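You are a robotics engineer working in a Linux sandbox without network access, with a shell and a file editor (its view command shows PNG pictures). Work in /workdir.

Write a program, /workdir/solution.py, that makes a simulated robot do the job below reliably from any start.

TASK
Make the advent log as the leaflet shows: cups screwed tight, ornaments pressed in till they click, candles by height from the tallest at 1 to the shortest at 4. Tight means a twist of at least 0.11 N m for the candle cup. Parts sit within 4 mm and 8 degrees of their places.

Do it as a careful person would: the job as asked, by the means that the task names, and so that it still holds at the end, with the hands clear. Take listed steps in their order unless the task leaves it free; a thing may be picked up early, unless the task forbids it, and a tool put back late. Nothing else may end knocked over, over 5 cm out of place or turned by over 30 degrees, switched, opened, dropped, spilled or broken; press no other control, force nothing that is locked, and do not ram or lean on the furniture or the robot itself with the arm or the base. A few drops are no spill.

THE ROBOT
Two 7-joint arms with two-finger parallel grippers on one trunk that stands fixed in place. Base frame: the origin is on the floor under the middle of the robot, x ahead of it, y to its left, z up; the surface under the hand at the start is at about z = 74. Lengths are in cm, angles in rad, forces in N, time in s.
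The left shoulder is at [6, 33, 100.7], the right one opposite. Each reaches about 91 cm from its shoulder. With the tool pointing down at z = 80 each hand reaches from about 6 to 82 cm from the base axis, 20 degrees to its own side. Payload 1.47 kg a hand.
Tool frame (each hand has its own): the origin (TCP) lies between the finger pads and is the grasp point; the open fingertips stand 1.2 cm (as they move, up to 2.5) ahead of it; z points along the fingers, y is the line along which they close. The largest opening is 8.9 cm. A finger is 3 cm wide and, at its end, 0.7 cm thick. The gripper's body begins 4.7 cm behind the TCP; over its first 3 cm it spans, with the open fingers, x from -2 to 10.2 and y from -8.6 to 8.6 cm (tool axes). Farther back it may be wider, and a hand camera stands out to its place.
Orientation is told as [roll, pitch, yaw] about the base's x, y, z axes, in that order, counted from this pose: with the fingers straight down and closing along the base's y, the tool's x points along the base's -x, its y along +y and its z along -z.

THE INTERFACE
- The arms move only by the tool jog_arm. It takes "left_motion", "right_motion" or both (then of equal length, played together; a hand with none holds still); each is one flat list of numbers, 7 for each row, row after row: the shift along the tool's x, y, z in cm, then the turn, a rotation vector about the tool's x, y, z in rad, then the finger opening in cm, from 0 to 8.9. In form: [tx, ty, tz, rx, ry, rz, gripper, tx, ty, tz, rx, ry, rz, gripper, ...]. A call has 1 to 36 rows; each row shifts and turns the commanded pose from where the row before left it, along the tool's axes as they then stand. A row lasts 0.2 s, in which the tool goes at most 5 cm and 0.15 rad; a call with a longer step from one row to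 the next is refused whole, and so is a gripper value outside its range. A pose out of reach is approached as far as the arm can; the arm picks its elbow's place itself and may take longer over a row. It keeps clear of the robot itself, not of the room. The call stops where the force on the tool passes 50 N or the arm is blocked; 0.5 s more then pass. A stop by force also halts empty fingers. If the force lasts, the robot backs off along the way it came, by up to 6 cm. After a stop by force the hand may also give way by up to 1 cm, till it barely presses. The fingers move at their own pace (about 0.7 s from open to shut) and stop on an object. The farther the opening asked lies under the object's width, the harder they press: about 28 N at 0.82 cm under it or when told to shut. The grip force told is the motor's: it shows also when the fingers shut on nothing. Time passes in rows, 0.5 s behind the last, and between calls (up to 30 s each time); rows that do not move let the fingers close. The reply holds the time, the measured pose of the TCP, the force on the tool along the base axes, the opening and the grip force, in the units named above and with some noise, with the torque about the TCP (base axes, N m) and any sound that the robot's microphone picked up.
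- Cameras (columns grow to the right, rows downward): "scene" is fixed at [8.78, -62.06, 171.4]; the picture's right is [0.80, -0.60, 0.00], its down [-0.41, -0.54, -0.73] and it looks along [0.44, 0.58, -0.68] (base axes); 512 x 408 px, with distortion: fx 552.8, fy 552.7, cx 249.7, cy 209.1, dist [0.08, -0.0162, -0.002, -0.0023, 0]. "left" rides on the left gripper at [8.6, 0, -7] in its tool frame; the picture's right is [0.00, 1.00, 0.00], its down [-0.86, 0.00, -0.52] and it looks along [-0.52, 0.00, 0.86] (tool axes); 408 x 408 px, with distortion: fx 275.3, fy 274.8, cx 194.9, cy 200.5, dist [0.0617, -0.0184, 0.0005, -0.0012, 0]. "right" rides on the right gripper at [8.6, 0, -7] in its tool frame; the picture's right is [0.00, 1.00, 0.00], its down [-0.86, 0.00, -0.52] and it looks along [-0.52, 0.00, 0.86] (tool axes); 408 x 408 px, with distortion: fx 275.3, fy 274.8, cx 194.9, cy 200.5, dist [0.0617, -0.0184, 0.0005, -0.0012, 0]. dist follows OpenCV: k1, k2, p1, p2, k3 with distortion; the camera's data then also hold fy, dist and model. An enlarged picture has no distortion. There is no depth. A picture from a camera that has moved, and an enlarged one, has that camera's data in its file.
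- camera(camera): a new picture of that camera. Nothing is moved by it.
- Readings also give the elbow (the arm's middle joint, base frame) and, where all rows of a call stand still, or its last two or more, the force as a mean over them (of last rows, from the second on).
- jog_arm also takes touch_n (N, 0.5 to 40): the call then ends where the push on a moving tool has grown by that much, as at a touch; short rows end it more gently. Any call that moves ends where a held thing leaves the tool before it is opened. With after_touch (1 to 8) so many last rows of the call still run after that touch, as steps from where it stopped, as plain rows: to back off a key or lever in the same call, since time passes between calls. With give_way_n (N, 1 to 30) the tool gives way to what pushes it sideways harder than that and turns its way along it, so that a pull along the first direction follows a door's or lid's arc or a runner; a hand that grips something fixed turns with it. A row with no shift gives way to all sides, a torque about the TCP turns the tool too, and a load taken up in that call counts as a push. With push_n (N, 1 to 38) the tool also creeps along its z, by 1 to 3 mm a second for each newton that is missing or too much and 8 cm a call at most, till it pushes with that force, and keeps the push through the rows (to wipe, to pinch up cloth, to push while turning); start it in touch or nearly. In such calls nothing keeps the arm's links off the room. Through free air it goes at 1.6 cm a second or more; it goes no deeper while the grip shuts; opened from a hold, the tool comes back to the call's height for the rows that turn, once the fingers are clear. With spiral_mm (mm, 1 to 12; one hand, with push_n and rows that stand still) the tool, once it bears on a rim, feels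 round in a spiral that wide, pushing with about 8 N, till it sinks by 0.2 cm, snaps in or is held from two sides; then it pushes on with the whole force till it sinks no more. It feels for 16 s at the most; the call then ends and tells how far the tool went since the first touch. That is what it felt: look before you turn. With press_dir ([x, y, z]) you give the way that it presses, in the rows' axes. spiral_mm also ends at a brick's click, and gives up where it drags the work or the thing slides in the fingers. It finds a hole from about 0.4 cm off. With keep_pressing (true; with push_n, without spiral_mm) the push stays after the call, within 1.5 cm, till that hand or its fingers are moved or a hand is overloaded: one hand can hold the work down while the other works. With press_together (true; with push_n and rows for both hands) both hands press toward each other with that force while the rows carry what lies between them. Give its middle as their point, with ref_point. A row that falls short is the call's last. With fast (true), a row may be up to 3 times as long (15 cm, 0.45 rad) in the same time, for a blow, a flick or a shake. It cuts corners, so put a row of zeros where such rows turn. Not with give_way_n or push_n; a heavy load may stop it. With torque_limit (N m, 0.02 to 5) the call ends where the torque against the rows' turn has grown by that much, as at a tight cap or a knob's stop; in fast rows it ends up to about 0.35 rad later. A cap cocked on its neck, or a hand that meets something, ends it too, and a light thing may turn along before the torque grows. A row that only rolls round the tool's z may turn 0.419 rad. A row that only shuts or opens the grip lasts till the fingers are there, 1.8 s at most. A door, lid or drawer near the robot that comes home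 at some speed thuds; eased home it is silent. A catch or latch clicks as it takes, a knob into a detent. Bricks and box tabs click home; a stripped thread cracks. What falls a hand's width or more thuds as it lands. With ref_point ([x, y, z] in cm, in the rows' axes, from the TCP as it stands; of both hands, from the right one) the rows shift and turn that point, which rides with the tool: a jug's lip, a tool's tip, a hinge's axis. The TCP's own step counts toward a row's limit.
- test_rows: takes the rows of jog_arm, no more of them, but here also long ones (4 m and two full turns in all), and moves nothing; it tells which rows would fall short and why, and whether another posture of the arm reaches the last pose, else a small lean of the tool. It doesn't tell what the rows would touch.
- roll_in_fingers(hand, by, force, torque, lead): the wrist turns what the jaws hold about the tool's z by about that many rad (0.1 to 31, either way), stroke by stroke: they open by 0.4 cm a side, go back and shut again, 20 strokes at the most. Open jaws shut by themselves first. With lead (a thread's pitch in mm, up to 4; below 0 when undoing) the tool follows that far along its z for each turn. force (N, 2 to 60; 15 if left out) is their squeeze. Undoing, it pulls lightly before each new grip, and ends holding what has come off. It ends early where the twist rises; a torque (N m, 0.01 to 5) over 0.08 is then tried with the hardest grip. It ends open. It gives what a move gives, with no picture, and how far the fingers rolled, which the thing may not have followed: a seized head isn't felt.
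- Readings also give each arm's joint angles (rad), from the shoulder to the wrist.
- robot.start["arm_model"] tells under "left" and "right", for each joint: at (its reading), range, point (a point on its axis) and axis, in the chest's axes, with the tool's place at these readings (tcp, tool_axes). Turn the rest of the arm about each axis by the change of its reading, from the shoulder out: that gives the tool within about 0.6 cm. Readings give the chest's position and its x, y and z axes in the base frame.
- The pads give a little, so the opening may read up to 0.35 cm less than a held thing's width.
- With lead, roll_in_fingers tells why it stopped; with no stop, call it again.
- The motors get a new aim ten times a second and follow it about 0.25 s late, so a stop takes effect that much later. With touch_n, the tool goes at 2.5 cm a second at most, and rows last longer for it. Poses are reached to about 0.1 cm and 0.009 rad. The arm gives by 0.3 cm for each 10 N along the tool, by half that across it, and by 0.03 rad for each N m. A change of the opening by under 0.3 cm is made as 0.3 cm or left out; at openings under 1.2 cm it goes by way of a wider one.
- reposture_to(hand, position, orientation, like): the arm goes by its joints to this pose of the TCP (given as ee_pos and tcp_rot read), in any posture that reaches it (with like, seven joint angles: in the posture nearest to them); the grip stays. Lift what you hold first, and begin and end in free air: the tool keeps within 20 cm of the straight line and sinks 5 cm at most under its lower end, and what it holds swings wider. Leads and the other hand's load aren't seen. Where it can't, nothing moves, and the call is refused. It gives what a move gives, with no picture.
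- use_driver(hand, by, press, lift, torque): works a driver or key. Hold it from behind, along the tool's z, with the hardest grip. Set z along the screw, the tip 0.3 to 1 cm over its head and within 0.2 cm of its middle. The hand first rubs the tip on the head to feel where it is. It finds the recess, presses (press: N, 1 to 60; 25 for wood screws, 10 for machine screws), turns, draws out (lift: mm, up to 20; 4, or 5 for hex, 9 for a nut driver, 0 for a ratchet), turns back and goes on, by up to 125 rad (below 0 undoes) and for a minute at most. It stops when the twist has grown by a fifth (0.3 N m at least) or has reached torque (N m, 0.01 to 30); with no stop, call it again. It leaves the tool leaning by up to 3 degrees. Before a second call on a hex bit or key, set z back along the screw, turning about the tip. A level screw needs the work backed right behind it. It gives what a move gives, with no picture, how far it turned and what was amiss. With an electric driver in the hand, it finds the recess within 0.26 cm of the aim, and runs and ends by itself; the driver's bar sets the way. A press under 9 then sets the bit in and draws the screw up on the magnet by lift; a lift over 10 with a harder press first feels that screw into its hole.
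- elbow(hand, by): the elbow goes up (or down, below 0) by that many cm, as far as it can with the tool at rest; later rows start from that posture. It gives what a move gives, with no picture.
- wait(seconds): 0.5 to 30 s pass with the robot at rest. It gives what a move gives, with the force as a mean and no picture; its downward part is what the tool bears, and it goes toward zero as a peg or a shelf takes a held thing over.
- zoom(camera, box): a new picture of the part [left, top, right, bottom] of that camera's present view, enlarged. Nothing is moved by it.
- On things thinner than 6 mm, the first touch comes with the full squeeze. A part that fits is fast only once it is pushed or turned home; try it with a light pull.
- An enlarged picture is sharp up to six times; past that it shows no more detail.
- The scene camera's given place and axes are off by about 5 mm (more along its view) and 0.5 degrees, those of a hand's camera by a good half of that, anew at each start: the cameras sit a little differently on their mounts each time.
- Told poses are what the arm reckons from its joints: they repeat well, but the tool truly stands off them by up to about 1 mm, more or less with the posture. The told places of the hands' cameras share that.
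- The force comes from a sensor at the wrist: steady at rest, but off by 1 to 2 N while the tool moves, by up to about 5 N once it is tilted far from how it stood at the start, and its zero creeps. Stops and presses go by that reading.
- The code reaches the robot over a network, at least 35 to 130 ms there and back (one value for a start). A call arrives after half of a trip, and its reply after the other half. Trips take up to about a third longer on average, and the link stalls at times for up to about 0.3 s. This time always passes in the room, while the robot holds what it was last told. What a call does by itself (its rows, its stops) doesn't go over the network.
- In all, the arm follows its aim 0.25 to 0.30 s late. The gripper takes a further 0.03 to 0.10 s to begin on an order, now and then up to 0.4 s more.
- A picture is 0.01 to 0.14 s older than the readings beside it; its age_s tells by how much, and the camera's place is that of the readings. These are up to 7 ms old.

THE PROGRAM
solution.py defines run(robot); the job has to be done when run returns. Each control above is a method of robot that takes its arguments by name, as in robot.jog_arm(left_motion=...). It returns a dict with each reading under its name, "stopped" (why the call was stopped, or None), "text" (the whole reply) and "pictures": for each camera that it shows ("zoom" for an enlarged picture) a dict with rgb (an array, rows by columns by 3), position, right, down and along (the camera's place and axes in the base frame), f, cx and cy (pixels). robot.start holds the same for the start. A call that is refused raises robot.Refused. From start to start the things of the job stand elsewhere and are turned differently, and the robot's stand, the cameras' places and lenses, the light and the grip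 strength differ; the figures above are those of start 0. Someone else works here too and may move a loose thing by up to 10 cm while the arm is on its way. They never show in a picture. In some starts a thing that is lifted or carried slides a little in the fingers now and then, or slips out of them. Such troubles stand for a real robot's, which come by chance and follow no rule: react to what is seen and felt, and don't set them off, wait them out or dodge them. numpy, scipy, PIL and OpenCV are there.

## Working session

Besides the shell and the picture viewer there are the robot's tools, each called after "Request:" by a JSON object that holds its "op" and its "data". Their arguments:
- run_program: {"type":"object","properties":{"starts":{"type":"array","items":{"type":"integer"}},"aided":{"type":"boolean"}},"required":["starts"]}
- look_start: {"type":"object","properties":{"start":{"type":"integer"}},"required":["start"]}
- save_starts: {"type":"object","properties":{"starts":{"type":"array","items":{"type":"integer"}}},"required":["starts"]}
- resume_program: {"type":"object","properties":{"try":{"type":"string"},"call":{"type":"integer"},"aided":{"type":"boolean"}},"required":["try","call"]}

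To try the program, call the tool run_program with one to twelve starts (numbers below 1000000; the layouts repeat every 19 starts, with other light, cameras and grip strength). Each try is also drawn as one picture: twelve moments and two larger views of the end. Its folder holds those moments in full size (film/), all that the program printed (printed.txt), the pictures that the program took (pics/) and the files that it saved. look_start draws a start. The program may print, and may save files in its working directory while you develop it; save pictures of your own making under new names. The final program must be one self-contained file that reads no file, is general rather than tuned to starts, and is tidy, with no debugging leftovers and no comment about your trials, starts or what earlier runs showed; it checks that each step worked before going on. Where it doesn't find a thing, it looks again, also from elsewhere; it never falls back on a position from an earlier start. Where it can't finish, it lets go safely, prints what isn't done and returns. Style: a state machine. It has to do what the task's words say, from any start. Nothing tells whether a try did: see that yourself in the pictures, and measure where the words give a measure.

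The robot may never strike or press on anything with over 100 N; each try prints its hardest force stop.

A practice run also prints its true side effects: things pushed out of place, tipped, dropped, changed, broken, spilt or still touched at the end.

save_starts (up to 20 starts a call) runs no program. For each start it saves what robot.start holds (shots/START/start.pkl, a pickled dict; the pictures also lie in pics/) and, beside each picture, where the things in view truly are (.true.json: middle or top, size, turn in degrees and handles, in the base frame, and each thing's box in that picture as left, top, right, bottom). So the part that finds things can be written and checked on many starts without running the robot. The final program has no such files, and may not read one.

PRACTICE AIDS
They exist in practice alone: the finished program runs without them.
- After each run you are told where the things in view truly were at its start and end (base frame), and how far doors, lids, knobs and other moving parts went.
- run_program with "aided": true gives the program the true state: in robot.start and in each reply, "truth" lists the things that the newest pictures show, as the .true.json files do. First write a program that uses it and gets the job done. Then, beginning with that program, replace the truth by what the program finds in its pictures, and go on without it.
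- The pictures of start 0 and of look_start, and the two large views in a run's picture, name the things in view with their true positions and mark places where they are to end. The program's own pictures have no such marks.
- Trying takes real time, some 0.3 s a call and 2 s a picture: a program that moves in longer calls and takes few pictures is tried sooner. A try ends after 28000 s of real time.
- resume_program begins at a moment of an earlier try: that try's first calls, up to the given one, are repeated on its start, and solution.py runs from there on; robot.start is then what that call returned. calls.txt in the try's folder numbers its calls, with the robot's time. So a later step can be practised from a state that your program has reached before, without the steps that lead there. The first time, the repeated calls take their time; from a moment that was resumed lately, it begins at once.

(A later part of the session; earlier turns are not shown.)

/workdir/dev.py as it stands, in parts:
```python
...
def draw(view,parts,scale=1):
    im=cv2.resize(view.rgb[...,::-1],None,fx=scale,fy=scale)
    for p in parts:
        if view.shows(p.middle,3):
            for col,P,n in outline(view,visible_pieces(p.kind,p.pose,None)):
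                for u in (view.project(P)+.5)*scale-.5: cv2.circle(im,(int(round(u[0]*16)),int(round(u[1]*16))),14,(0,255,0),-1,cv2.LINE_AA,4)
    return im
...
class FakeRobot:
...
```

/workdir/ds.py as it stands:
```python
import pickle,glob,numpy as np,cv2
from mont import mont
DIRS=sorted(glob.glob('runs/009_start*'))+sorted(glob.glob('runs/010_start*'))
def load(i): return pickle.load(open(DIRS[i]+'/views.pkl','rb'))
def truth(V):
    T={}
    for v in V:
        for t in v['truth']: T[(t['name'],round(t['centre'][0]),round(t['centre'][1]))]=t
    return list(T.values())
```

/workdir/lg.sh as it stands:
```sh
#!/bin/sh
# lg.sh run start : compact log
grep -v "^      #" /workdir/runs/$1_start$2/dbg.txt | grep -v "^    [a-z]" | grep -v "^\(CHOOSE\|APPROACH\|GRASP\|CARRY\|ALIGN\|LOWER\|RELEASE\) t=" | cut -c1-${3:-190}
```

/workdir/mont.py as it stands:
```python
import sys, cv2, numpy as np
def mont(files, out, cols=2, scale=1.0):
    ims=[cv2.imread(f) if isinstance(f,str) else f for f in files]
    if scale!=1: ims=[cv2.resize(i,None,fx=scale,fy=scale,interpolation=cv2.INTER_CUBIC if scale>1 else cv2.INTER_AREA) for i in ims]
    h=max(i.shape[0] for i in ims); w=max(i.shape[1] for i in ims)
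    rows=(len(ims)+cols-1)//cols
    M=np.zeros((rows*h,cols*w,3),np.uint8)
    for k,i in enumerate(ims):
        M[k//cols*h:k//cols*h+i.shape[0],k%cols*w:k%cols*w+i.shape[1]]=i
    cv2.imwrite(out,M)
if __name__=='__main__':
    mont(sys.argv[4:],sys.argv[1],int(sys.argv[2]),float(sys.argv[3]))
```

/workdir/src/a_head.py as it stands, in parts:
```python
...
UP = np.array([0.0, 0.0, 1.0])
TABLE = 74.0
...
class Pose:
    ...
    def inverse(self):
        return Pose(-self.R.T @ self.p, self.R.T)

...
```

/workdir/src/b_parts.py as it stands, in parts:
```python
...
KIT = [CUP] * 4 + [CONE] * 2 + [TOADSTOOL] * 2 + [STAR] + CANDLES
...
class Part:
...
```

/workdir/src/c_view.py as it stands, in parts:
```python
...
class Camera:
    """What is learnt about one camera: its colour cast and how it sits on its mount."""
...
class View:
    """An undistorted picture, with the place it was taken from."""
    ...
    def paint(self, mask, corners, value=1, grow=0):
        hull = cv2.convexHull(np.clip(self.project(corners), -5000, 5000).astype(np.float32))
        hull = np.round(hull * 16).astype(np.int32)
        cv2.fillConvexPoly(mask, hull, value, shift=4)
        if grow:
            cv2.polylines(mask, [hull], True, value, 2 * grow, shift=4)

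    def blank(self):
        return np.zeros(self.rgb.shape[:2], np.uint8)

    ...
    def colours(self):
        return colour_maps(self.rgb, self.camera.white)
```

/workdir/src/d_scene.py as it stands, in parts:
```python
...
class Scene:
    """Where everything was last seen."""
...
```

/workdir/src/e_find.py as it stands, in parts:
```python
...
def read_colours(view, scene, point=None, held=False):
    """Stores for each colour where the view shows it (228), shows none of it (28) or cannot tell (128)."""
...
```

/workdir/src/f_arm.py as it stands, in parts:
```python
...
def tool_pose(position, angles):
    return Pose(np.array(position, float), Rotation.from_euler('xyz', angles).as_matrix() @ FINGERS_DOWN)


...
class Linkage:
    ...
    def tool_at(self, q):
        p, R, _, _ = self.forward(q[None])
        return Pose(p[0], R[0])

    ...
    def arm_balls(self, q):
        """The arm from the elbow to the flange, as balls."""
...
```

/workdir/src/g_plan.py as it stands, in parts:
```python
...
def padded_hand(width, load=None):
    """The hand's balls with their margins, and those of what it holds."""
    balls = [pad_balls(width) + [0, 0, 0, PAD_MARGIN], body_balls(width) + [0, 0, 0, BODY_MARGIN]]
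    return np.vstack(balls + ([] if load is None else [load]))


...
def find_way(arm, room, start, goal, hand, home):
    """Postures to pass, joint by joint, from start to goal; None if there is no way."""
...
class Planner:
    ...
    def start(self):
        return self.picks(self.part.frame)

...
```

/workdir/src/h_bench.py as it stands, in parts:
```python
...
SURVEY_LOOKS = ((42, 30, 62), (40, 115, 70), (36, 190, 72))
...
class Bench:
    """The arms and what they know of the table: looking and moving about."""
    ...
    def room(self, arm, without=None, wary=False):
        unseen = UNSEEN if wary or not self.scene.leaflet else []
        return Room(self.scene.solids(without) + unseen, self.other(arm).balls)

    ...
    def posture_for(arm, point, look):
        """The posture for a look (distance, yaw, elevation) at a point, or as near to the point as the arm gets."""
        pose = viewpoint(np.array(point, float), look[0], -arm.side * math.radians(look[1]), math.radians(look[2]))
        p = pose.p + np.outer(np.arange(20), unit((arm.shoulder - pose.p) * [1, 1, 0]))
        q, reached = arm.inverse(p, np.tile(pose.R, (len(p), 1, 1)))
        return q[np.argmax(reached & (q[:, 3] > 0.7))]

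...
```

```bash
cd /workdir && ./lg.sh 012 4 | grep -v "confirm.*cup\|log n" | cut -c1-170 | head -60
```

```text
SURVEY t=0 cpu=0
  log [62.35  3.16 78.5 ] 77.4 boards 2 leaflet [83.35  4.15 74.  ] parts 13 [(array([-0.01, -0.06,  0.17]), array([-0.09,  0.11,  0.08])), (array([-0.15, -0.22, -0.01]),
  examine d1 cup c [ 79.58 -28.66  75.36] err [ 0.08 -0.06 -0.04] tilt 88.4 true 86 [16.27 17.73]
  PLAN cup [60. 25. 77.] 0 left -> SLOT [58.8  8.8 78.8] lean 0 w 2.9 hold [0.  0.  3.3] cost 0.5 = 0.5 0.0 -0.0
  inhand d3 cup foot moved [0.03 0.2  0.01] axis [ 0.   -0.53] yaw -0.1 c [58.86  8.79 82.56] err [ 0.06  0.09 -0.04] tilt 0.5 true 0 [11.5  15.39]
SCREW t=90 cpu=11
  PLAN cup [64. 33. 77.] 0 left -> SLOT [68.   6.8 78.8] lean 0 w 2.9 hold [0.  0.  3.3] cost 0.5 = 0.5 0.0 -0.0
  inhand d7 cup foot moved [-0.09 -0.02 -0.01] axis [0.36 0.85] yaw 0.0 c [67.88  6.68 82.63] err [-0.12 -0.02 -0.07] tilt 0.9 true 2 [13.35 16.38]
SCREW t=199 cpu=14
  PLAN cup [ 72. -15.  77.] 0 right -> SLOT [56.7 -0.4 78.8] lean 0 w 2.9 hold [0.  0.  3.3] cost 0.5 = 0.5 0.0 0.0
  inhand d11 cup foot moved [-0.03  0.06 -0.05] axis [ 0.16 -0.76] yaw -0.1 c [56.69 -0.53 82.69] err [-0.01  0.07 -0.01] tilt 0.8 true 0 [12.76 15.16]
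SCREW t=306 cpu=16
  PLAN cup [ 80. -29.  75.] 88 right -> lie [40.  -6.6 75.3] lean 103 w 2.9 hold [1.92 0.   2.56] cost 4.3 = 3.8 0.2 0.1
  examine d15 cup c [40.01 -7.92 75.3 ] err [-0.09 -0.02 -0.1 ] tilt 90.8 true 86 [15.34 17.25]
  PLAN cup [40. -8. 75.] 91 right -> SLOT [65.8 -2.5 78.8] lean 32 w 2.9 hold [1.6  0.   3.94] cost 6.8 = 2.9 3.3 0.4
  inhand d17 cup foot moved [-0.07 -0.02 -0.1 ] axis [-2.92  2.61] yaw 0.1 c [65.83 -2.55 82.49] err [ 0.03 -0.05 -0.11] tilt 3.9 true 4 [ 9.66 11.66]
SCREW t=424 cpu=19
  examine d20 cone c [ 46.15 -19.62  75.4 ] err [-0.05 -0.02 -0.1 ] tilt 106.3 true 106 [16.16 17.83]
  PLAN cone [ 46. -20.  75.] 106 right -> SLOT [60.5 -4.6 77.9] lean 69 w 2.88 hold [1.87 0.   3.22] cost 7.7 = 3.3 1.9 2.5
  confirm d21 cone moved [-0.   -0.02 -0.  ] c [ 46.16 -19.64  75.39] err [-0.04 -0.04 -0.11] tilt 106.5 true 106 [7.28 7.92]
  inhand d22 cone foot moved [ 0.07 -0.08 -0.04] axis [-0.74  0.2 ] yaw 0.0 c [60.56 -4.57 83.05] err [0.16 0.03 0.05] tilt 0.8 true 1 [12.21 13.2 ]
  confirm d23 cone moved [ 0.01  0.01 -0.  ] c [60.57 -4.57 80.23] err [ 0.07  0.03 -0.07] tilt 0.0 true 0 [7.14 7.54]
PRESS t=518 cpu=21
  PLAN cone [ 59. -15.  77.] 0 right -> SLOT [63.9 10.6 77.9] lean 7 w 2.88 hold [0.2  0.   4.14] cost 2.4 = 1.2 0.7 0.5
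  confirm d24 cone moved [ 0.04  0.02 -0.  ] c [ 59.38 -14.97  77.23] err [0.08 0.03 0.03] tilt 0.0 true 0 [6.31 6.52]
  inhand d25 cone foot moved [-0.26 -0.21 -0.39] axis [-0.34 -0.14] yaw -0.0 c [63.69 10.52 82.7 ] err [-0.21  0.02 -0.4 ] tilt 0.4 true 0 [5.8  6.76]
  confirm d26 cone moved [ 0.04  0.05 -0.  ] c [63.89 10.66 80.23] err [-0.01  0.06 -0.07] tilt 0.0 true 0 [6.09 6.34]
PRESS t=565 cpu=24
  examine d27 toadstool c [ 55.99 -35.09  76.06] err [ 0.09  0.01 -0.04] tilt 127.1 true 127 [10.84 11.85]
  PLAN toadstool [ 66. -15.  78.] 0 right -> SLOT [54.6  4.8 77.9] lean 0 w 3.28 hold [0.   0.   4.19] cost 0.6 = 0.6 0.0 0.0
  confirm d28 toadstool moved [-0.   0.1  0. ] c [ 65.81 -14.86  76.85] err [0.01 0.14 0.05] tilt 0.0 true 0 [7.1  7.34]
  !! carry Trouble('no free way for the right arm')
RECOVER t=604 cpu=29
SURVEY t=614 cpu=29
  confirm d33 cone moved [-0.03 -0.02 -0.  ] c [63.87 10.55 80.13] err [-0.03 -0.05 -0.07] tilt 0.0 true 0 [18.54 25.37]
  confirm d34 cone moved [-0.1  -0.02 -0.  ] c [60.46 -4.58 80.13] err [-0.04  0.02 -0.07] tilt 0.0 true 0 [15.72 24.04]
  log [62.17  3.   78.5 ] 77.3 boards 2 leaflet [83.35  4.15 74.  ] parts 13 [(array([-0.01, -0.06,  0.17]), array([-0.09,  0.11,  0.08])), (array([-0.15, -0.22, -0.01]),
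  examine d35 toadstool c [ 55.94 -35.06  76.06] err [ 0.04  0.04 -0.04] tilt 127.2 true 127 [10.76 11.92]
  PLAN toadstool [ 66. -15.  78.] 0 right -> SLOT [54.6  4.7 77.9] lean 0 w 3.28 hold [0.   0.   4.19] cost 0.6 = 0.6 0.0 0.0
  confirm d36 toadstool moved [-0.03  0.11  0.  ] c [ 65.71 -14.83  76.85] err [0.01 0.07 0.05] tilt 0.0 true 0 [7.1 7.3]
  !! carry Trouble('no free way for the right arm')
RECOVER t=679 cpu=38
SURVEY t=689 cpu=38
  confirm d41 cone moved [-0.01  0.01 -0.  ] c [63.88 10.59 80.13] err [-0.02 -0.01 -0.07] tilt 0.0 true 0 [18.82 25.26]
  confirm d42 cone moved [-0.12 -0.03 -0.  ] c [60.47 -4.59 80.13] err [-0.03  0.01 -0.07] tilt 0.0 true 0 [16.51 24.19]
  log [62.17  3.01 78.5 ] 77.4 boards 2 leaflet [83.35  4.15 74.  ] parts 13 [(array([-0.01, -0.06,  0.17]), array([-0.09,  0.11,  0.08])), (array([-0.15, -0.22, -0.01]),
  examine d43 toadstool c [ 55.93 -35.03  76.06] err [ 0.03  0.07 -0.04] tilt 127.4 true 127 [10.67 11.88]
  PLAN toadstool [ 66. -15.  78.] 0 right -> SLOT [54.6  4.7 77.9] lean 0 w 3.28 hold [0.   0.   4.19] cost 0.6 = 0.6 0.0 0.0
  confirm d44 toadstool moved [0.01 0.01 0.  ] c [ 65.75 -14.89  76.85] err [0.05 0.01 0.05] tilt 0.0 true 0 [6.91 7.33]
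  !! carry Trouble('no free way for the right arm')
RECOVER t=755 cpu=47
SURVEY t=766 cpu=47
  confirm d49 cone moved [-0.02  0.02 -0.  ] c [63.88 10.63 80.13] err [-0.02  0.03 -0.07] tilt 0.0 true 0 [18.87 25.29]
  confirm d50 cone moved [-0.11 -0.03 -0.  ] c [60.46 -4.55 80.13] err [-0.04  0.05 -0.07] tilt 0.0 true 0 [16.46 23.84]
  log [62.17  3.04 78.5 ] 77.3 boards 2 leaflet [83.35  4.3  74.  ] parts 13 [(array([-0.01, -0.06,  0.17]), array([-0.09,  0.11,  0.08])), (array([-0.15, -0.22, -0.01]),
  examine d51 toadstool c [ 55.93 -35.04  76.05] err [ 0.03  0.06 -0.05] tilt 127.3 true 127 [10.67 11.92]
  PLAN toadstool [ 66. -15.  78.] 0 right -> SLOT [54.6  4.8 77.9] lean 0 w 3.28 hold [0.   0.   4.19] cost 0.6 = 0.6 0.0 0.0
  confirm d52 toadstool moved [0.03 0.12 0.  ] c [ 65.7  -14.76  76.85] err [0.   0.14 0.05] tilt 0.0 true 0 [7.14 7.34]
  !! carry Trouble('no free way for the right arm')
RECOVER t=828 cpu=56
```

View /workdir/runs/012_start1/film.png

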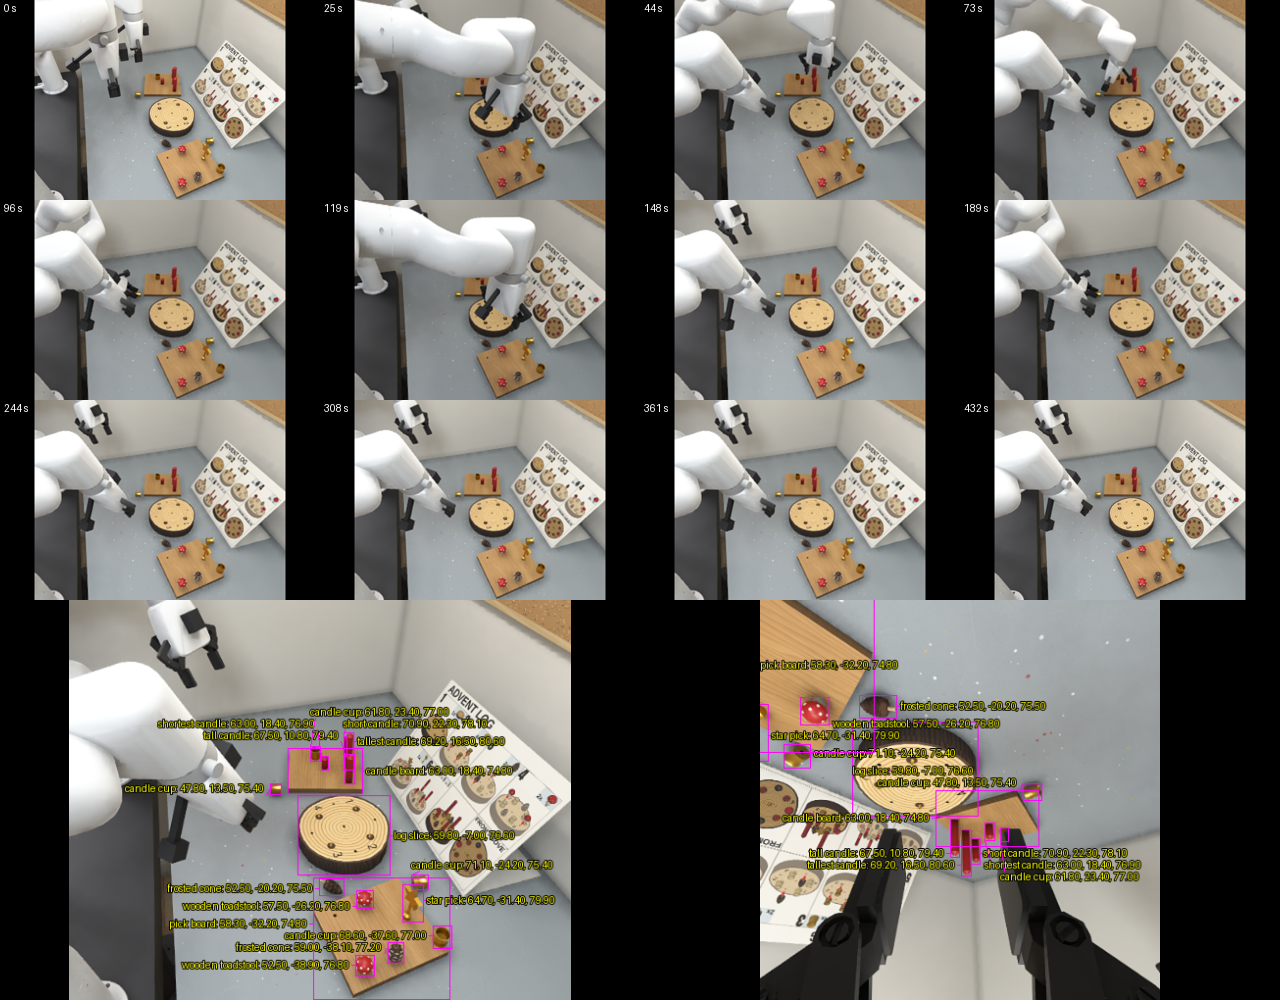

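```bash
cd /workdir && cat dev.py | head -70; ls runs/012_start1 | head -40; ls runs/012_start1/film; python3 -c "
import pickle,numpy as np
s=pickle.load(open('shots/1/start.pkl','rb'))
m=s['arm_model']['left']
for k in m: print(k,np.round(m[k],3).tolist())
print(s['chest position'])"
```

```text
import sys,glob,pickle,time
exec(''.join(open(f).read() for f in sorted(glob.glob('/workdir/src/*.py'))))
from ds import load,truth,mont
DEBUG=0
np.set_printoptions(precision=3,suppress=True,linewidth=170)
def dataset(i):
    V=load(i); cams={h:Camera() for h in HANDS}
    for h in HANDS: cams[h].balance([v['rgb'] for v in V if v['hand']==h and v['tag']==('wide',0)])
    out=[]
    for v in V:
        balls=np.zeros((0,4))
        if 'hand_balls' in globals():
            b=hand_balls(v['w']); T=tool_pose(v['pos'],v['rot']); balls=np.c_[T(b[:,:3]),b[:,3]]
        w=View(v,cams[v['hand']],balls); w.tag=v['tag']; w.hand=v['hand']; w.raw=v; out.append(w)
    return out,cams,truth(V)
def setup(i):
    W,cams,T=dataset(i); sc=Scene()
    log=find_log([w for w in W if w.tag[0]=='log'])
    sc.log,n=fit_log([w for w in W if w.tag[0] in('log','tile')],log,list(cams.values()))
    sc.boards,sc.leaflet=find_furniture([w for w in W if w.tag[0]=='wide'],sc.log)
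    return W,cams,T,sc
def tname(k): return {'cup':'candle cup','cone':'frosted cone','toadstool':'wooden toadstool','star':'star pick'}.get(k.name,k.name)
def compare(p,T):
    c=p.pose(UP*p.kind.length/2)
    t=min((t for t in T if t['name']==tname(p.kind)),key=lambda t:np.linalg.norm(c-t['centre']))
    return c-t['centre'],np.degrees(p.tilt)-t['tilt'],t
def draw(view,parts,scale=1):
    im=cv2.resize(view.rgb[...,::-1],None,fx=scale,fy=scale)
    for p in parts:
        if view.shows(p.middle,3):
            for col,P,n in outline(view,visible_pieces(p.kind,p.pose,None)):
                for u in (view.project(P)+.5)*scale-.5: cv2.circle(im,(int(round(u[0]*16)),int(round(u[1]*16))),14,(0,255,0),-1,cv2.LINE_AA,4)
    return im
def scene_of(i):
    l,b,f,P=pickle.load(open('/workdir/v/scenes.pkl','rb'))[i]; K={k.name:k for k in KIT}
    return Scene(Pose(*l),[Pose(*x) for x in b],Pose(*f),[Part(K[n],Pose(p,R)) for n,p,R in P])
class FakeRobot:
    def __init__(s,i): s.start=pickle.load(open('/workdir/shots/%d/start.pkl'%i,'rb'))
calls.txt
d001.pkl
d001_examine_cup.jpg
d002.pkl
d002_examine_cup.jpg
d003.pkl
d003_confirm_cup.jpg
d004.pkl
d004_examine_cup.jpg
d005.pkl
d005_examine_cup.jpg
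d006.pkl
d006_confirm_cup.jpg
d007.pkl
d007_examine_cup.jpg
d008.pkl
d008_examine_cup.jpg
d009.pkl
d009_confirm_cup.jpg
d010.pkl
d010_examine_cup.jpg
d011.pkl
d011_examine_cup.jpg
d012.pkl
d012_examine_cup.jpg
d013.pkl
d013_examine_cup.jpg
dbg.txt
film
film.png
pics
printed.txt
scene_0044.pkl
scene_0072.pkl
scene_0138.pkl
scene_0166.pkl
scene_0235.pkl
scene_0263.pkl
scene_0329.pkl
scene_0356.pkl
00_0s.png
01_25s.png
02_44s.png
03_73s.png
04_96s.png
05_119s.png
06_148s.png
07_189s.png
08_244s.png
09_308s.png
10_361s.png
11_432s.png
at [0.429, 0.002, 0.076, 1.873, 0.001, 1.267, -2.635]
range [[-3.054, 3.054], [-2.025, 2.059], [-3.054, 3.054], [-0.052, 3.159], [-3.054, 3.054], [-1.658, 3.107], [-3.054, 3.054]]
point [[6.0, 33.0, 0.0], [6.0, 33.0, 0.0], [6.04, 32.98, 29.3], [10.63, 30.44, 29.29], [41.26, 13.49, 26.43], [41.26, 13.49, 26.43], [47.9, 9.81, 16.73]]
axis [[0.0, 0.0, -1.0], [0.416, 0.909, 0.0], [-0.001, 0.001, -1.0], [0.484, 0.875, -0.0], [-0.835, 0.462, 0.299], [0.484, 0.875, -0.001], [0.0, 0.001, 1.0]]Traceback (most recent call last):
  File "<string>", line 5, in <module>
    for k in m: print(k,np.round(m[k],3).tolist())
                        ~~~~~~~~^^^^^^^^
    return _wrapfunc(a, 'round', decimals=decimals, out=out)
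    return _wrapit(obj, method, *args, **kwds)
    result = getattr(arr, method)(*args, **kwds)
numpy._core._exceptions._UFuncOutputCastingError: Cannot cast ufunc 'multiply' output from dtype('float64') to dtype('bool') with casting rule 'same_kind'
```

```bash
cd /workdir && cat > t19.py <<'E'
from dev import *
def load_scene(f):
    l,b,fl,P=pickle.load(open(f,'rb')); K={k.name:k for k in KIT}
    return Scene(Pose(*l),[Pose(*x) for x in b],Pose(*fl),[Part(K[n],Pose(p,R)) for n,p,R in P])
if __name__=='__main__':
    b=Bench(FakeRobot(1)); sc=load_scene('runs/012_start1/scene_0263.pkl'); b.scene=sc
    L,R=b.arms; R.q=b.parking[R]; L.width=3.64
    def ik(p,rpy):
        T=tool_pose(p,np.radians(rpy)); q,ok=L.inverse(T.p[None],T.R[None]); return q[0]
    q0=ik([39.68,15.45,81.09],[0,57,166]); q1=ik([34.01,7.36,81.05],[0,57,151]); q2=ik([29.55,7.27,103.25],[7,-25,-84])
    goal=b.posture_for(L,(63,25,TABLE),SURVEY_LOOKS[0])
    print(q0,q1,q2,goal,b.parking[L],sep='\n')
    way=find_way(L,b.room(L,wary=True),q0,goal,padded_hand(3.64),b.parking[L]); print(way)
    for q in [q0,q1,q2]: print(L.arm_balls(q[None])[0][[0,1,6]])
    for q in np.linspace(way[0],way[1],8): print(L.tool_at(q).p, L.arm_balls(q[None])[0][[0,1],:3].ravel())
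    print('carry'); qa=ik([45.34,14.28,94.46],[0,58,163]); print(qa)
E
python3 t19.py; grep -n "^#\|220\|221" runs/012_start1/calls.txt | head -5
```

```text
[ 0.596 -0.089  0.     2.882 -2.661  0.676  2.952]
[ 0.857 -0.087  0.     2.882 -2.663  0.677  2.954]
[ 0.728 -0.785  0.     2.648  0.251  0.883  2.309]
[ 0.06   0.013  0.     1.817 -0.026  1.362  2.684]
[ 0.191 -0.894  0.     2.617  0.258  1.082  2.464]
[[ 0.596 -0.493  0.     2.865 -2.396  0.286  2.543]
 [ 0.06   0.013  0.     1.817 -0.026  1.362  2.684]]
[[  8.189  31.51  130.347   7.5  ]
 [ 23.882  20.863 100.783   6.   ]
 [ 21.777  19.914  93.072   5.   ]]
[[  7.765  30.961 130.343   7.5  ]
 [ 20.146  16.665 100.745   6.   ]
 [ 17.873  16.305  93.032   5.   ]]
[[ -6.676  44.297 125.136   7.5  ]
 [ 19.48   20.985 122.671   6.   ]
 [ 25.919  16.167 123.04    5.   ]]
[37.298 11.486 91.09 ] [ -1.645  38.183 128.99   22.693  21.67  109.79 ]
[45.72  13.971 97.068] [ -0.225  36.555 129.584  26.517  21.26  112.715]
[ 51.959  19.406 101.601] [  1.422  35.165 130.028  30.352  21.443 115.589]
[ 55.283  25.866 104.082] [  3.26   34.044 130.318  34.107  22.211 118.397]
[ 55.941  31.287 104.573] [  5.245  33.217 130.453  37.696  23.545 121.121]
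[ 54.95   34.124 103.817] [  7.333  32.702 130.433  41.035  25.413 123.746]
[ 53.621  33.79  103.044] [  9.475  32.513 130.258  44.046  27.768 126.255]
[ 53.018  30.763 103.609] [ 11.624  32.652 129.928  46.661  30.556 128.633]
carry
[ 0.717 -0.162  0.     2.937  0.576 -0.688 -0.233]
181:181 220.3 s reposture_to
182:182 220.3 s zoom
183:183 220.4 s zoom
184:184 220.5 s zoom
185:185 220.6 s zoom
```

```bash
cd /workdir && ./lg.sh 012 16 | grep -v "confirm.*cup\|log n\|log \[" | cut -c1-170 | head -32; echo =====; ./lg.sh 012 10 | grep -v "confirm.*cup" | cut -c1-170 | head -70
```

```text
SURVEY t=0 cpu=0
  examine d1 cup c [53.49 10.57 75.31] err [-0.01 -0.03 -0.09] tilt 83.4 true 86 [13.03 15.85]
  examine d2 cup c [ 69.05 -20.08  75.95] err [-0.05  0.02  0.05] tilt 42.1 true 43 [13.27 16.88]
  PLAN cup [ 69. -20.  76.] 42 right -> SLOT [ 55.  -11.6  78.8] lean 7 w 2.9 hold [0.07 0.   3.3 ] cost 1.3 = 0.6 0.6 0.0
  inhand d4 cup foot moved [ 0.03 -0.04 -0.06] axis [-0.66  1.05] yaw -0.1 c [ 55.06 -11.65  82.56] err [-0.04  0.05 -0.04] tilt 1.2 true 2 [13.21 16.09]
SCREW t=95 cpu=12
  PLAN cup [ 67. -35.  77.] 0 right -> SLOT [55.  -2.2 78.8] lean 0 w 2.9 hold [0.  0.  3.3] cost 0.5 = 0.5 0.0 0.0
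  inhand d8 cup foot moved [-0.06  0.06  0.04] axis [-0.31  0.34] yaw 0.1 c [55.04 -2.26 82.64] err [-0.06  0.04  0.04] tilt 0.5 true 1 [13.01 15.7 ]
SCREW t=184 cpu=15
  PLAN cup [57. 25. 77.] 0 left -> SLOT [64.3 -2.3 78.8] lean 0 w 2.9 hold [0.  0.  3.3] cost 0.5 = 0.5 0.0 0.0
  inhand d12 cup foot moved [-0.05  0.04 -0.15] axis [-0.33 -0.92] yaw -0.0 c [64.28 -2.32 82.53] err [-0.02  0.08 -0.07] tilt 1.0 true 0 [14.   17.69]
SCREW t=272 cpu=18
  PLAN cup [53. 11. 75.] 83 left -> lie [39.  25.  75.3] lean 75 w 2.9 hold [1.83 0.   3.19] cost 3.3 = 3.2 0.0 0.0
  examine d16 cup c [39.99 24.03 75.34] err [-0.01  0.03 -0.06] tilt 84.3 true 86 [15.42 17.65]
  PLAN cup [40. 24. 75.] 84 right -> SLOT [ 64.2 -11.6  78.8] lean 32 w 2.9 hold [1.6  0.   3.94] cost 5.6 = 2.9 2.2 0.4
  inhand d18 cup foot moved [-0.05 -0.03 -0.07] axis [ 3.21 -2.11] yaw -0.0 c [ 64.11 -11.62  82.59] err [-0.09 -0.02 -0.01] tilt 3.8 true 2 [ 8.75 10.49]
SCREW t=394 cpu=20
  examine d21 cone c [ 47.41 -29.64  75.52] err [-0.09  0.06  0.02] tilt 110.8 true 106 [14.53 16.21]
  PLAN cone [ 47. -30.  75.] 111 right -> SLOT [51.7 -7.  77.9] lean 69 w 2.88 hold [1.87 0.   3.22] cost 9.0 = 3.3 2.6 2.7
  confirm d22 cone NONE [2.06 5.15]
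  !! approach Trouble('the cone is not where it was')
RECOVER t=475 cpu=22
SURVEY t=475 cpu=22
  examine d27 cone c [ 47.5  -29.65  75.52] err [0.   0.05 0.02] tilt 111.0 true 106 [13.87 15.12]
  PLAN cone [ 47. -30.  75.] 111 right -> SLOT [51.6 -6.9 77.9] lean 69 w 2.88 hold [1.87 0.   3.22] cost 8.8 = 3.3 2.5 2.7
  confirm d28 cone NONE [2.01 5.19]
  !! approach Trouble('the cone is not where it was')
RECOVER t=532 cpu=29
SURVEY t=532 cpu=29
  examine d33 cone c [ 47.49 -29.63  75.51] err [-0.01  0.07  0.01] tilt 110.9 true 106 [14.03 15.2 ]
  PLAN cone [ 47. -29.  75.] 111 right -> SLOT [51.7 -6.9 77.9] lean 69 w 2.88 hold [1.87 0.   3.22] cost 8.9 = 3.3 2.5 2.7
  confirm d34 cone NONE [2.03 5.14]
=====
SURVEY t=0 cpu=0
  log n 1 moved [-0.16 -1.13  0.  ] 4.28
  !! survey Trouble('the marks on the log are not clear')
RECOVER t=42 cpu=2
SURVEY t=42 cpu=2
  log n 66 moved [-0.    0.51  0.  ] 1.32
  log [63.6   4.71 78.5 ] -88.7 boards 2 leaflet [82.45  3.55 74.  ] parts 13 [(array([-0.03, -0.11,  0.61]), array([-0.01, -0.12, -0.22])), (array([0.09, 0.35, 0.17]), a
  examine d1 cup c [ 78.33 -21.55  75.34] err [ 0.13 -0.05 -0.06] tilt 83.9 true 86 [14.28 17.01]
  PLAN cup [62. 24. 77.] 0 left -> SLOT [68.2  9.5 78.8] lean 0 w 2.9 hold [0.  0.  3.3] cost 0.5 = 0.5 0.0 0.0
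  log n 11 moved [-0.03  0.02  0.  ] 0.07
  inhand d3 cup foot moved [-0.01  0.06 -0.03] axis [0.57 0.24] yaw -0.1 c [68.22  9.49 82.64] err [ 0.02 -0.01 -0.06] tilt 0.6 true 0 [11.8  16.05]
SCREW t=129 cpu=12
  PLAN cup [67. 36. 77.] 0 left -> SLOT [58.8  9.3 78.8] lean 0 w 2.9 hold [0.  0.  3.3] cost 0.5 = 0.5 0.0 0.0
  log n 12 moved [-0.01 -0.    0.  ] 0.08
  inhand d7 cup foot moved [-0.02  0.01 -0.06] axis [0.51 0.67] yaw 0.0 c [58.79  9.49 82.57] err [-0.01 -0.01 -0.03] tilt 0.8 true 1 [8.08 9.99]
SCREW t=229 cpu=15
  PLAN cup [ 72. -30.  77.] 0 right -> SLOT [59.  -0.1 78.8] lean 0 w 2.9 hold [0.  0.  3.3] cost 0.5 = 0.5 0.0 0.0
  log n 12 moved [-0.18  0.1   0.  ] 0.81
  inhand d11 cup foot moved [-0.08  0.09  0.07] axis [-0.2 -0.7] yaw -0.0 c [58.92 -0.03 82.68] err [-0.08  0.07  0.08] tilt 0.7 true 0 [13.09 14.5 ]
  log n 11 moved [-0.   -0.02  0.  ] -0.02
  inhand d12 cup foot moved [ 0.09 -0.07  0.16] axis [ 0.2  -0.64] yaw 0.0 c [58.59 -0.22 82.02] err [-0.01  0.08  0.02] tilt 0.7 true 1 [13.99 16.29]
SCREW t=348 cpu=17
  PLAN cup [ 78. -22.  75.] 84 right -> lie [ 43.  -21.   75.3] lean 103 w 2.9 hold [1.92 0.   2.56] cost 4.4 = 3.8 0.3 0.1
  examine d16 cup c [ 42.01 -20.16  75.35] err [ 0.01  0.04 -0.05] tilt 89.1 true 86 [15.39 16.89]
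  PLAN cup [ 42. -20.  75.] 89 right -> SLOT [68.3  0.3 78.8] lean 32 w 2.9 hold [1.6  0.   3.94] cost 6.0 = 2.9 2.6 0.4
  log n 11 moved [ 0.06 -0.14  0.  ] 0.74
  inhand d18 cup foot moved [ 0.05 -0.16 -0.06] axis [-0.49 -2.53] yaw 0.2 c [68.27  0.19 82.62] err [ 0.07 -0.01 -0.08] tilt 2.6 true 3 [11.45 12.74]
SCREW t=466 cpu=20
  examine d21 cone c [ 58.76 -10.03  75.44] err [ 0.16  0.17 -0.06] tilt 107.0 true 106 [16.41 17.44]
  PLAN cone [ 59. -10.  75.] 107 right -> SLOT [63.  12.4 77.9] lean 83 w 2.88 hold [1.98 0.   2.74] cost 10.4 = 3.6 0.7 5.8
  confirm d22 cone moved [-0.02  0.02 -0.02] c [ 58.75 -10.04  75.43] err [ 0.15  0.16 -0.07] tilt 106.7 true 106 [7.97 8.58]
  !! carry Trouble('no free way for the right arm')
RECOVER t=641 cpu=23
SURVEY t=652 cpu=23
  log n 61 moved [-0.05 -0.01  0.  ] 0.05
  log [63.45  4.69 78.5 ] -86.9 boards 2 leaflet [82.45  3.55 74.  ] parts 13 [(array([-0.03, -0.11,  0.61]), array([-0.01, -0.12, -0.22])), (array([0.09, 0.35, 0.17]), a
  examine d27 cone c [58.1  -9.83 75.38] err [ 0.1   0.07 -0.02] tilt 89.4 true 88 [16.47 17.54]
  PLAN cone [ 58. -10.  75.] 89 right -> SLOT [63.9 -3.1 77.9] lean 69 w 2.88 hold [1.76 0.   3.5 ] cost 6.6 = 3.6 1.0 1.8
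  confirm d28 cone moved [-0.01  0.03 -0.01] c [58.09 -9.83 75.4 ] err [ 0.09  0.07 -0.  ] tilt 88.9 true 88 [7.43 7.8 ]
  log n 15 moved [-0.05  0.05  0.  ] 0.16
  inhand d29 cone foot moved [0.03 0.03 0.01] axis [ 1.38 -1.38] yaw -0.1 c [63.95 -3.13 83.09] err [0.05 0.07 0.09] tilt 2.0 true 3 [15.06 16.03]
  confirm d30 cone moved [-0.14  0.01 -0.  ] c [63.73 -3.05 80.23] err [-0.07  0.05 -0.07] tilt 0.0 true 0 [7.07 7.65]
PRESS t=733 cpu=30
  PLAN cone [ 65. -29.  77.] 0 right -> SLOT [63.  12.5 77.9] lean 7 w 2.88 hold [0.2  0.   4.14] cost 2.7 = 1.2 0.7 0.8
  confirm d31 cone moved [ 0.03  0.08 -0.  ] c [ 65.4  -28.45  77.23] err [0.1  0.05 0.03] tilt 0.0 true 0 [6.12 6.2 ]
  log n 9 moved [-0.01  0.06  0.  ] -0.04
  inhand d32 cone foot moved [0.2  0.06 0.54] axis [ 0.3  -0.18] yaw 0.0 c [63.26 12.59 83.76] err [0.26 0.09 0.46] tilt 0.4 true 3 [6.23 6.62]
  log n 8 moved [ 0.01 -0.08  0.  ] 0.40
  inhand d33 cone foot moved [-0.45 -0.02  0.26] axis [0.81 0.75] yaw -0.0 c [62.31 12.19 82.38] err [-0.19 -0.01  0.18] tilt 1.1 true 21 [ 9.25 10.27]
  confirm d34 cone NONE [-6.02  6.87]
  !! release Trouble('the cone did not stay where it was put')
RECOVER t=836 cpu=32
SURVEY t=836 cpu=32
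  log n 52 moved [-0.06 -0.01  0.  ] -0.51
  confirm d39 cone moved [ 0.1   0.01 -0.  ] c [63.85 -3.08 80.13] err [ 0.05  0.02 -0.07] tilt 0.0 true 0 [17.03 24.22]
  log [63.44  4.69 78.5 ] -86.9 boards 2 leaflet [82.45  3.55 74.  ] parts 13 [(array([-0.03, -0.11,  0.61]), array([-0.01, -0.12, -0.22])), (array([0.09, 0.35, 0.17]), a
  examine d40 cone c [63.75 13.97 79.96] err [ 0.05 -0.03 -0.04] tilt 107.8 true 106 [11.52 14.06]
  PLAN cone [64. 14. 80.] 108 left -> lie [43.4 20.  76.1] lean 103 w 2.88 hold [1.61 0.   2.13] cost 3.4 = 3.1 0.1 0.2
  confirm d41 cone NONE [3.82 7.27]
  !! approach Trouble('the cone is not where it was')
RECOVER t=889 cpu=39
SURVEY t=889 cpu=39
  log n 51 moved [-0.05 -0.01  0.  ] -0.02
  confirm d46 cone moved [ 0.09 -0.01 -0.  ] c [63.84 -3.11 80.13] err [ 0.04 -0.01 -0.07] tilt 0.0 true 0 [16.98 24.17]
  log [63.45  4.69 78.5 ] -87.0 boards 2 leaflet [82.45  3.55 74.  ] parts 13 [(array([-0.03, -0.11,  0.61]), array([-0.01, -0.12, -0.22])), (array([0.09, 0.35, 0.17]), a
  examine d47 cone c [63.78 13.98 79.96] err [ 0.08 -0.02 -0.04] tilt 108.3 true 106 [11.58 14.03]
  PLAN cone [64. 14. 80.] 108 left -> lie [43.4 20.  76.1] lean 103 w 2.88 hold [1.61 0.   2.13] cost 3.4 = 3.1 0.2 0.2
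  confirm d48 cone NONE [3.67 7.23]
  !! approach Trouble('the cone is not where it was')
RECOVER t=938 cpu=46
```

```bash
cd /workdir && python3 - <<'E'
import cv2,glob,numpy as np
fs=[glob.glob(p)[0] for p in ['runs/012_start16/d021*jpg','runs/012_start16/d022*jpg','runs/012_start10/d032*jpg','runs/012_start10/d033*jpg','runs/012_start10/d041*jpg','runs/012_start4/d025*jpg','runs/012_start0/d010*jpg']]
ims=[cv2.imread(f) for f in fs]
tiles=[im[:,k:k+360] for im in ims for k in range(0,im.shape[1],360)]
from mont import mont
print([im.shape[1]//360 for im in ims])
mont(tiles,'v/m.png',4,1.0)
E
sed -n '/inhand d32/,/^RECOVER t=836/p' runs/012_start10/dbg.txt | grep "#" | cut -c1-330
```

```text
[2, 1, 2, 2, 1, 2, 2]
      #513 775 rep l  [35.39, 22.57, 105.4] [  0. -24. -45.] F [-0.3, 0.0, -0.1] Tz 0.01 w 8.87  
      #514 776 jog r  [62.54, 12.47, 82.92] [   1.    7. -147.] F [-0.5, 0.8, -1.0] Tz -0.02 w 2.88  
      #515 778 jog r {'touch_n': 4} [62.47, 12.43, 82.5] [   1.    7. -147.] F [0.1, 0.5, -1.0] Tz -0.02 w 2.88 stopped in row 5 (right): TOUCH 
      #516 795 jog r {'push_n': 8, 'spiral_mm': 4} [62.96, 11.98, 81.97] [   0.    8. -147.] F [1.4, 3.5, 6.0] Tz -0.01 w 2.76  ['the right tool went since the first touch: [0.45, -0.48, -0.53]']
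      #517 796 jog r  [62.31, 12.06, 82.93] [   1.    6. -147.] F [0.0, 0.2, -1.7] Tz 0.0 w 2.76  
      #518 802 rep l  [50.91, 25.11, 91.06] [  0. -34.  17.] F [0.0, 0.3, 0.0] Tz -0.02 w 8.87  
      #519 803 rep l  [46.63, 12.14, 91.08] [  0. -34.  -0.] F [0.0, 0.1, -0.2] Tz -0.01 w 8.87  
      #524 806 rep l  [50.23, 21.6, 91.04] [  0. -34.  13.] F [-0.4, -0.2, -0.1] Tz 0.0 w 8.87  
      #525 811 rep l  [35.46, 22.5, 105.34] [ -0. -24. -45.] F [0.2, 0.2, -0.2] Tz -0.01 w 8.87  
      #526 812 jog r  [62.67, 12.1, 81.84] [   1.    6. -147.] F [-1.4, 1.2, 2.0] Tz -0.01 w 2.76  
      #527 814 jog r {'touch_n': 4} [62.73, 12.11, 81.8] [   0.    6. -147.] F [-0.2, 0.6, -0.9] Tz 0.0 w 2.76 stopped in row 5 (right): TOUCH 
      #528 831 jog r {'push_n': 8, 'spiral_mm': 4} [62.59, 11.57, 81.24] [   1.    6. -145.] F [4.3, -2.8, 7.3] Tz 0.03 w 2.76  ['the right tool went since the first touch: [-0.14, -0.53, -0.57]']
      #529 833 jog r  [62.52, 11.58, 81.19] [   1.    6. -145.] F [0.1, 0.5, -1.5] Tz -0.01 w 4.4  
      #530 836 jog r  [61.4, 11.66, 87.3] [   1.    6. -145.] F [-0.1, 0.3, -1.4] Tz 0.0 w 4.4  
```

View /workdir/v/m.png

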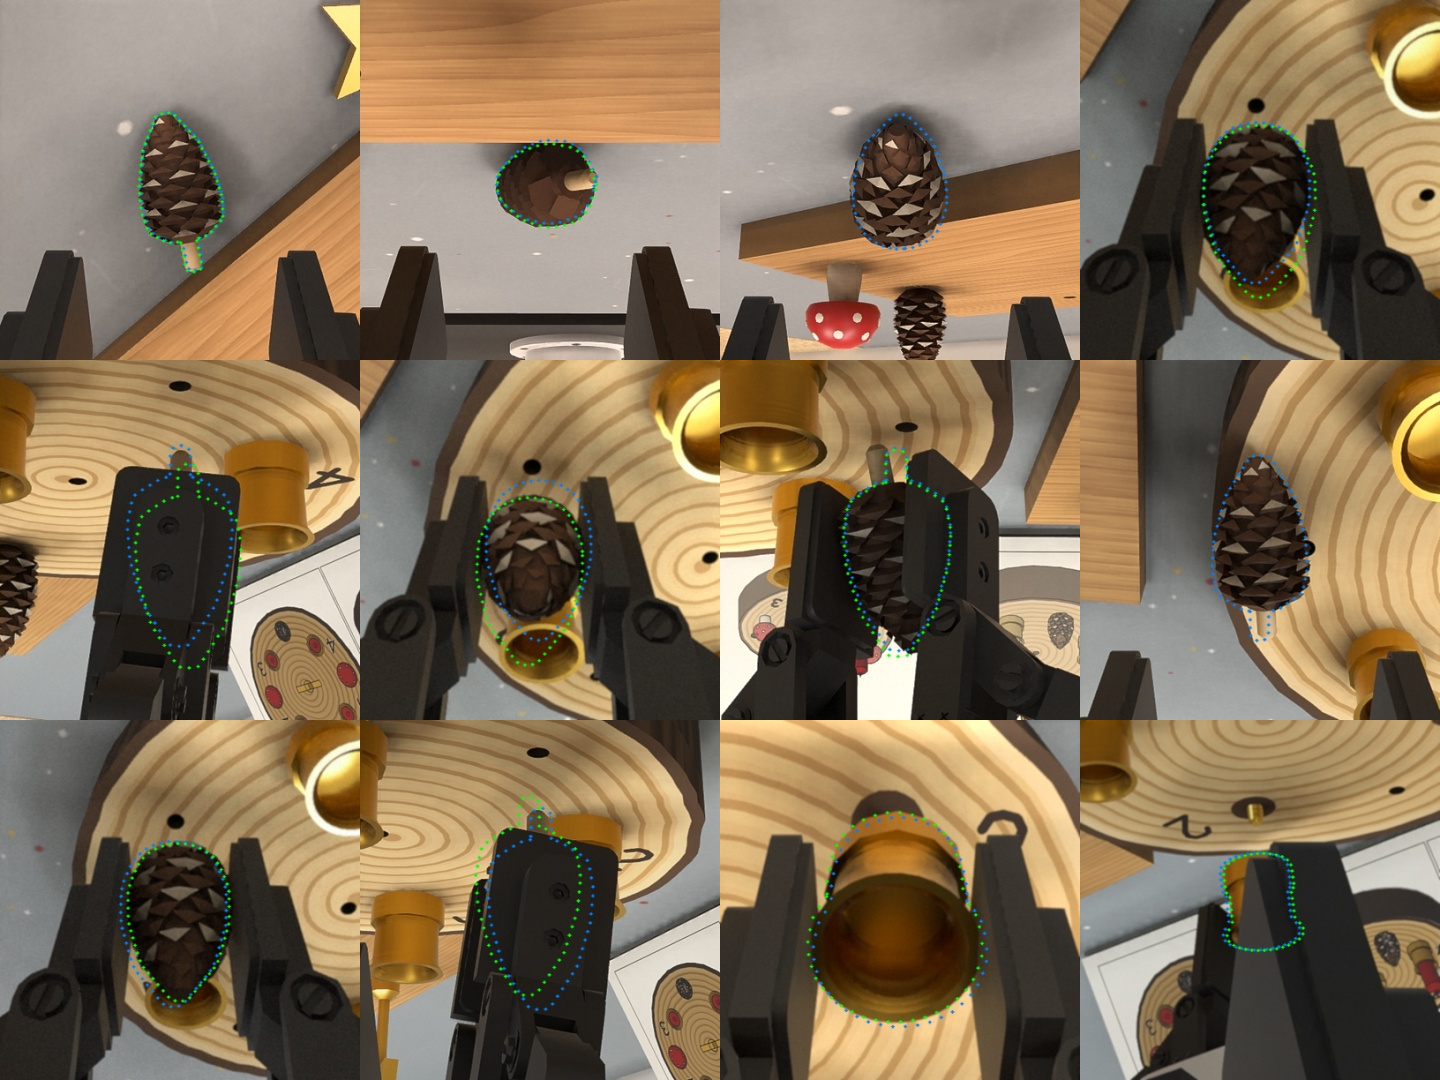

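```bash
cd /workdir && ls runs/012_start16/pics | head -8; ls runs/012_start16/pics | wc -l; cat runs/012_start16/pics/$(ls runs/012_start16/pics | grep json | tail -1); echo; python3 -c "
import pickle
d=pickle.load(open('runs/012_start16/d022.pkl','rb')); print([v[0] for v in d['views']])
d=pickle.load(open('runs/012_start16/d001.pkl','rb')); print([v[0] for v in d['views']])"; grep -n zoom runs/012_start16/calls.txt | sed -n '1,3p;35,38p'; ls runs/012_start16/pics | grep png | sed -n '1,6p;36,42p'; cat ds.py | head -30
```

```text
000_left.json
000_left.png
000_right.json
000_right.png
000_scene.json
000_scene.png
005_zoom.json
005_zoom.png
520
{"position": [33.78, -19.91, 81.82], "right": [0.5746, 0.8184, -0.0008], "down": [0.2482, -0.1733, 0.9531], "along": [0.7799, -0.5478, -0.3027], "f": 696.9, "cx": 203.5, "cy": 251.5, "age_s": 0.038}
[309]
[49, 51]
3:3 13.1 s zoom
4:4 13.2 s zoom
5:5 13.3 s zoom
49:49 53.3 s zoom
51:51 56.0 s zoom
54:54 63.1 s zoom
56:56 65.7 s zoom
000_left.png
000_right.png
000_scene.png
005_zoom.png
006_zoom.png
007_zoom.png
052_zoom.png
054_zoom.png
057_zoom.png
059_zoom.png
063_zoom.png
065_zoom.png
070_zoom.png
import pickle,glob,numpy as np,cv2
from mont import mont
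DIRS=sorted(glob.glob('runs/009_start*'))+sorted(glob.glob('runs/010_start*'))
def load(i): return pickle.load(open(DIRS[i]+'/views.pkl','rb'))
def truth(V):
    T={}
    for v in V:
        for t in v['truth']: T[(t['name'],round(t['centre'][0]),round(t['centre'][1]))]=t
    return list(T.values())
```

```bash
cd /workdir && cat > dlib.py <<'E'
from dev import *
import json,os
K={k.name:k for k in KIT}
def unpack(t):
    l,b,fl,P=t
    return Scene(Pose(*l),[Pose(*x) for x in b],Pose(*fl),[Part(K[n],Pose(p,R)) for n,p,R in P])
def load_scene(f): return unpack(pickle.load(open(f,'rb')))
def dload(run,start,n):
    D_='runs/%03d_start%d/'%(run,start); d=pickle.load(open(D_+'d%03d.pkl'%n,'rb')); V=[]
    for v in d['views']:
        if len(v)>5: pic=dict(v[5]); pic['rgb']=cv2.imdecode(pic['rgb'],1)
        else:
            f=D_+'pics/%03d_zoom'%(v[0]+3)
            if not os.path.exists(f+'.png'): return None
            pic=json.load(open(f+'.json')); pic['rgb']=cv2.imread(f+'.png')[...,::-1]
        V.append(View(pic,Camera(v[1],Pose(v[2],v[3])),v[4].astype(float)))
    sc=unpack(d['scene']); k=K[d['kind']]; poses=[q and Pose(*q) for q in d['poses']]
    return k,poses,V,sc,d['truth']
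def bench_at(start,sc):
    b=Bench(FakeRobot(start)); b.scene=sc
    for a in b.arms: a.q=b.parking[a]; a.pose=a.aim=a.tool_at(a.q)
    return b
E
cat > t20.py <<'E'
from dlib import *
tiles=[]
for a in [(12,16,22),(12,10,41),(12,10,32),(12,0,10)]:
    k,poses,V,sc,T=dload(*a); v=V[0]; held=a[2] in(32,10)
    read_colours(v,sc,poses[0](UP*k.body),held); m=v.colours()
    c=k.colour
    tiles+=[draw(v,[Part(k,poses[0])]),cv2.cvtColor(v.evidence[c],8),cv2.cvtColor((m[c]*255).astype(np.uint8),8)]
    r,g,b=cv2.split(cv2.GaussianBlur(v.rgb.astype(np.float32),(0,0),.8)/v.camera.white)
    y,o=(g-b)/(r+8),(r-g)/(r+8)
    tiles.append(np.clip(np.dstack([r,y*600,o*600]),0,255).astype(np.uint8))
    mask=v.blank(); v.paint(mask,poses[0](k.pieces[-1][1])); mask=cv2.erode(mask,np.ones((9,9)))>0
    print(a,v.camera.white,[np.percentile(x[mask],[5,25,50,75,95]).round(2) for x in (r,y,o)])
mont(tiles,'v/m.png',4,.8)
E
python3 t20.py
```

```text
Traceback (most recent call last):
  File "/workdir/t20.py", line 4, in <module>
    k,poses,V,sc,T=dload(*a); v=V[0]; held=a[2] in(32,10)
    ^^^^^^^^^^^^^^
TypeError: cannot unpack non-iterable NoneType object
```

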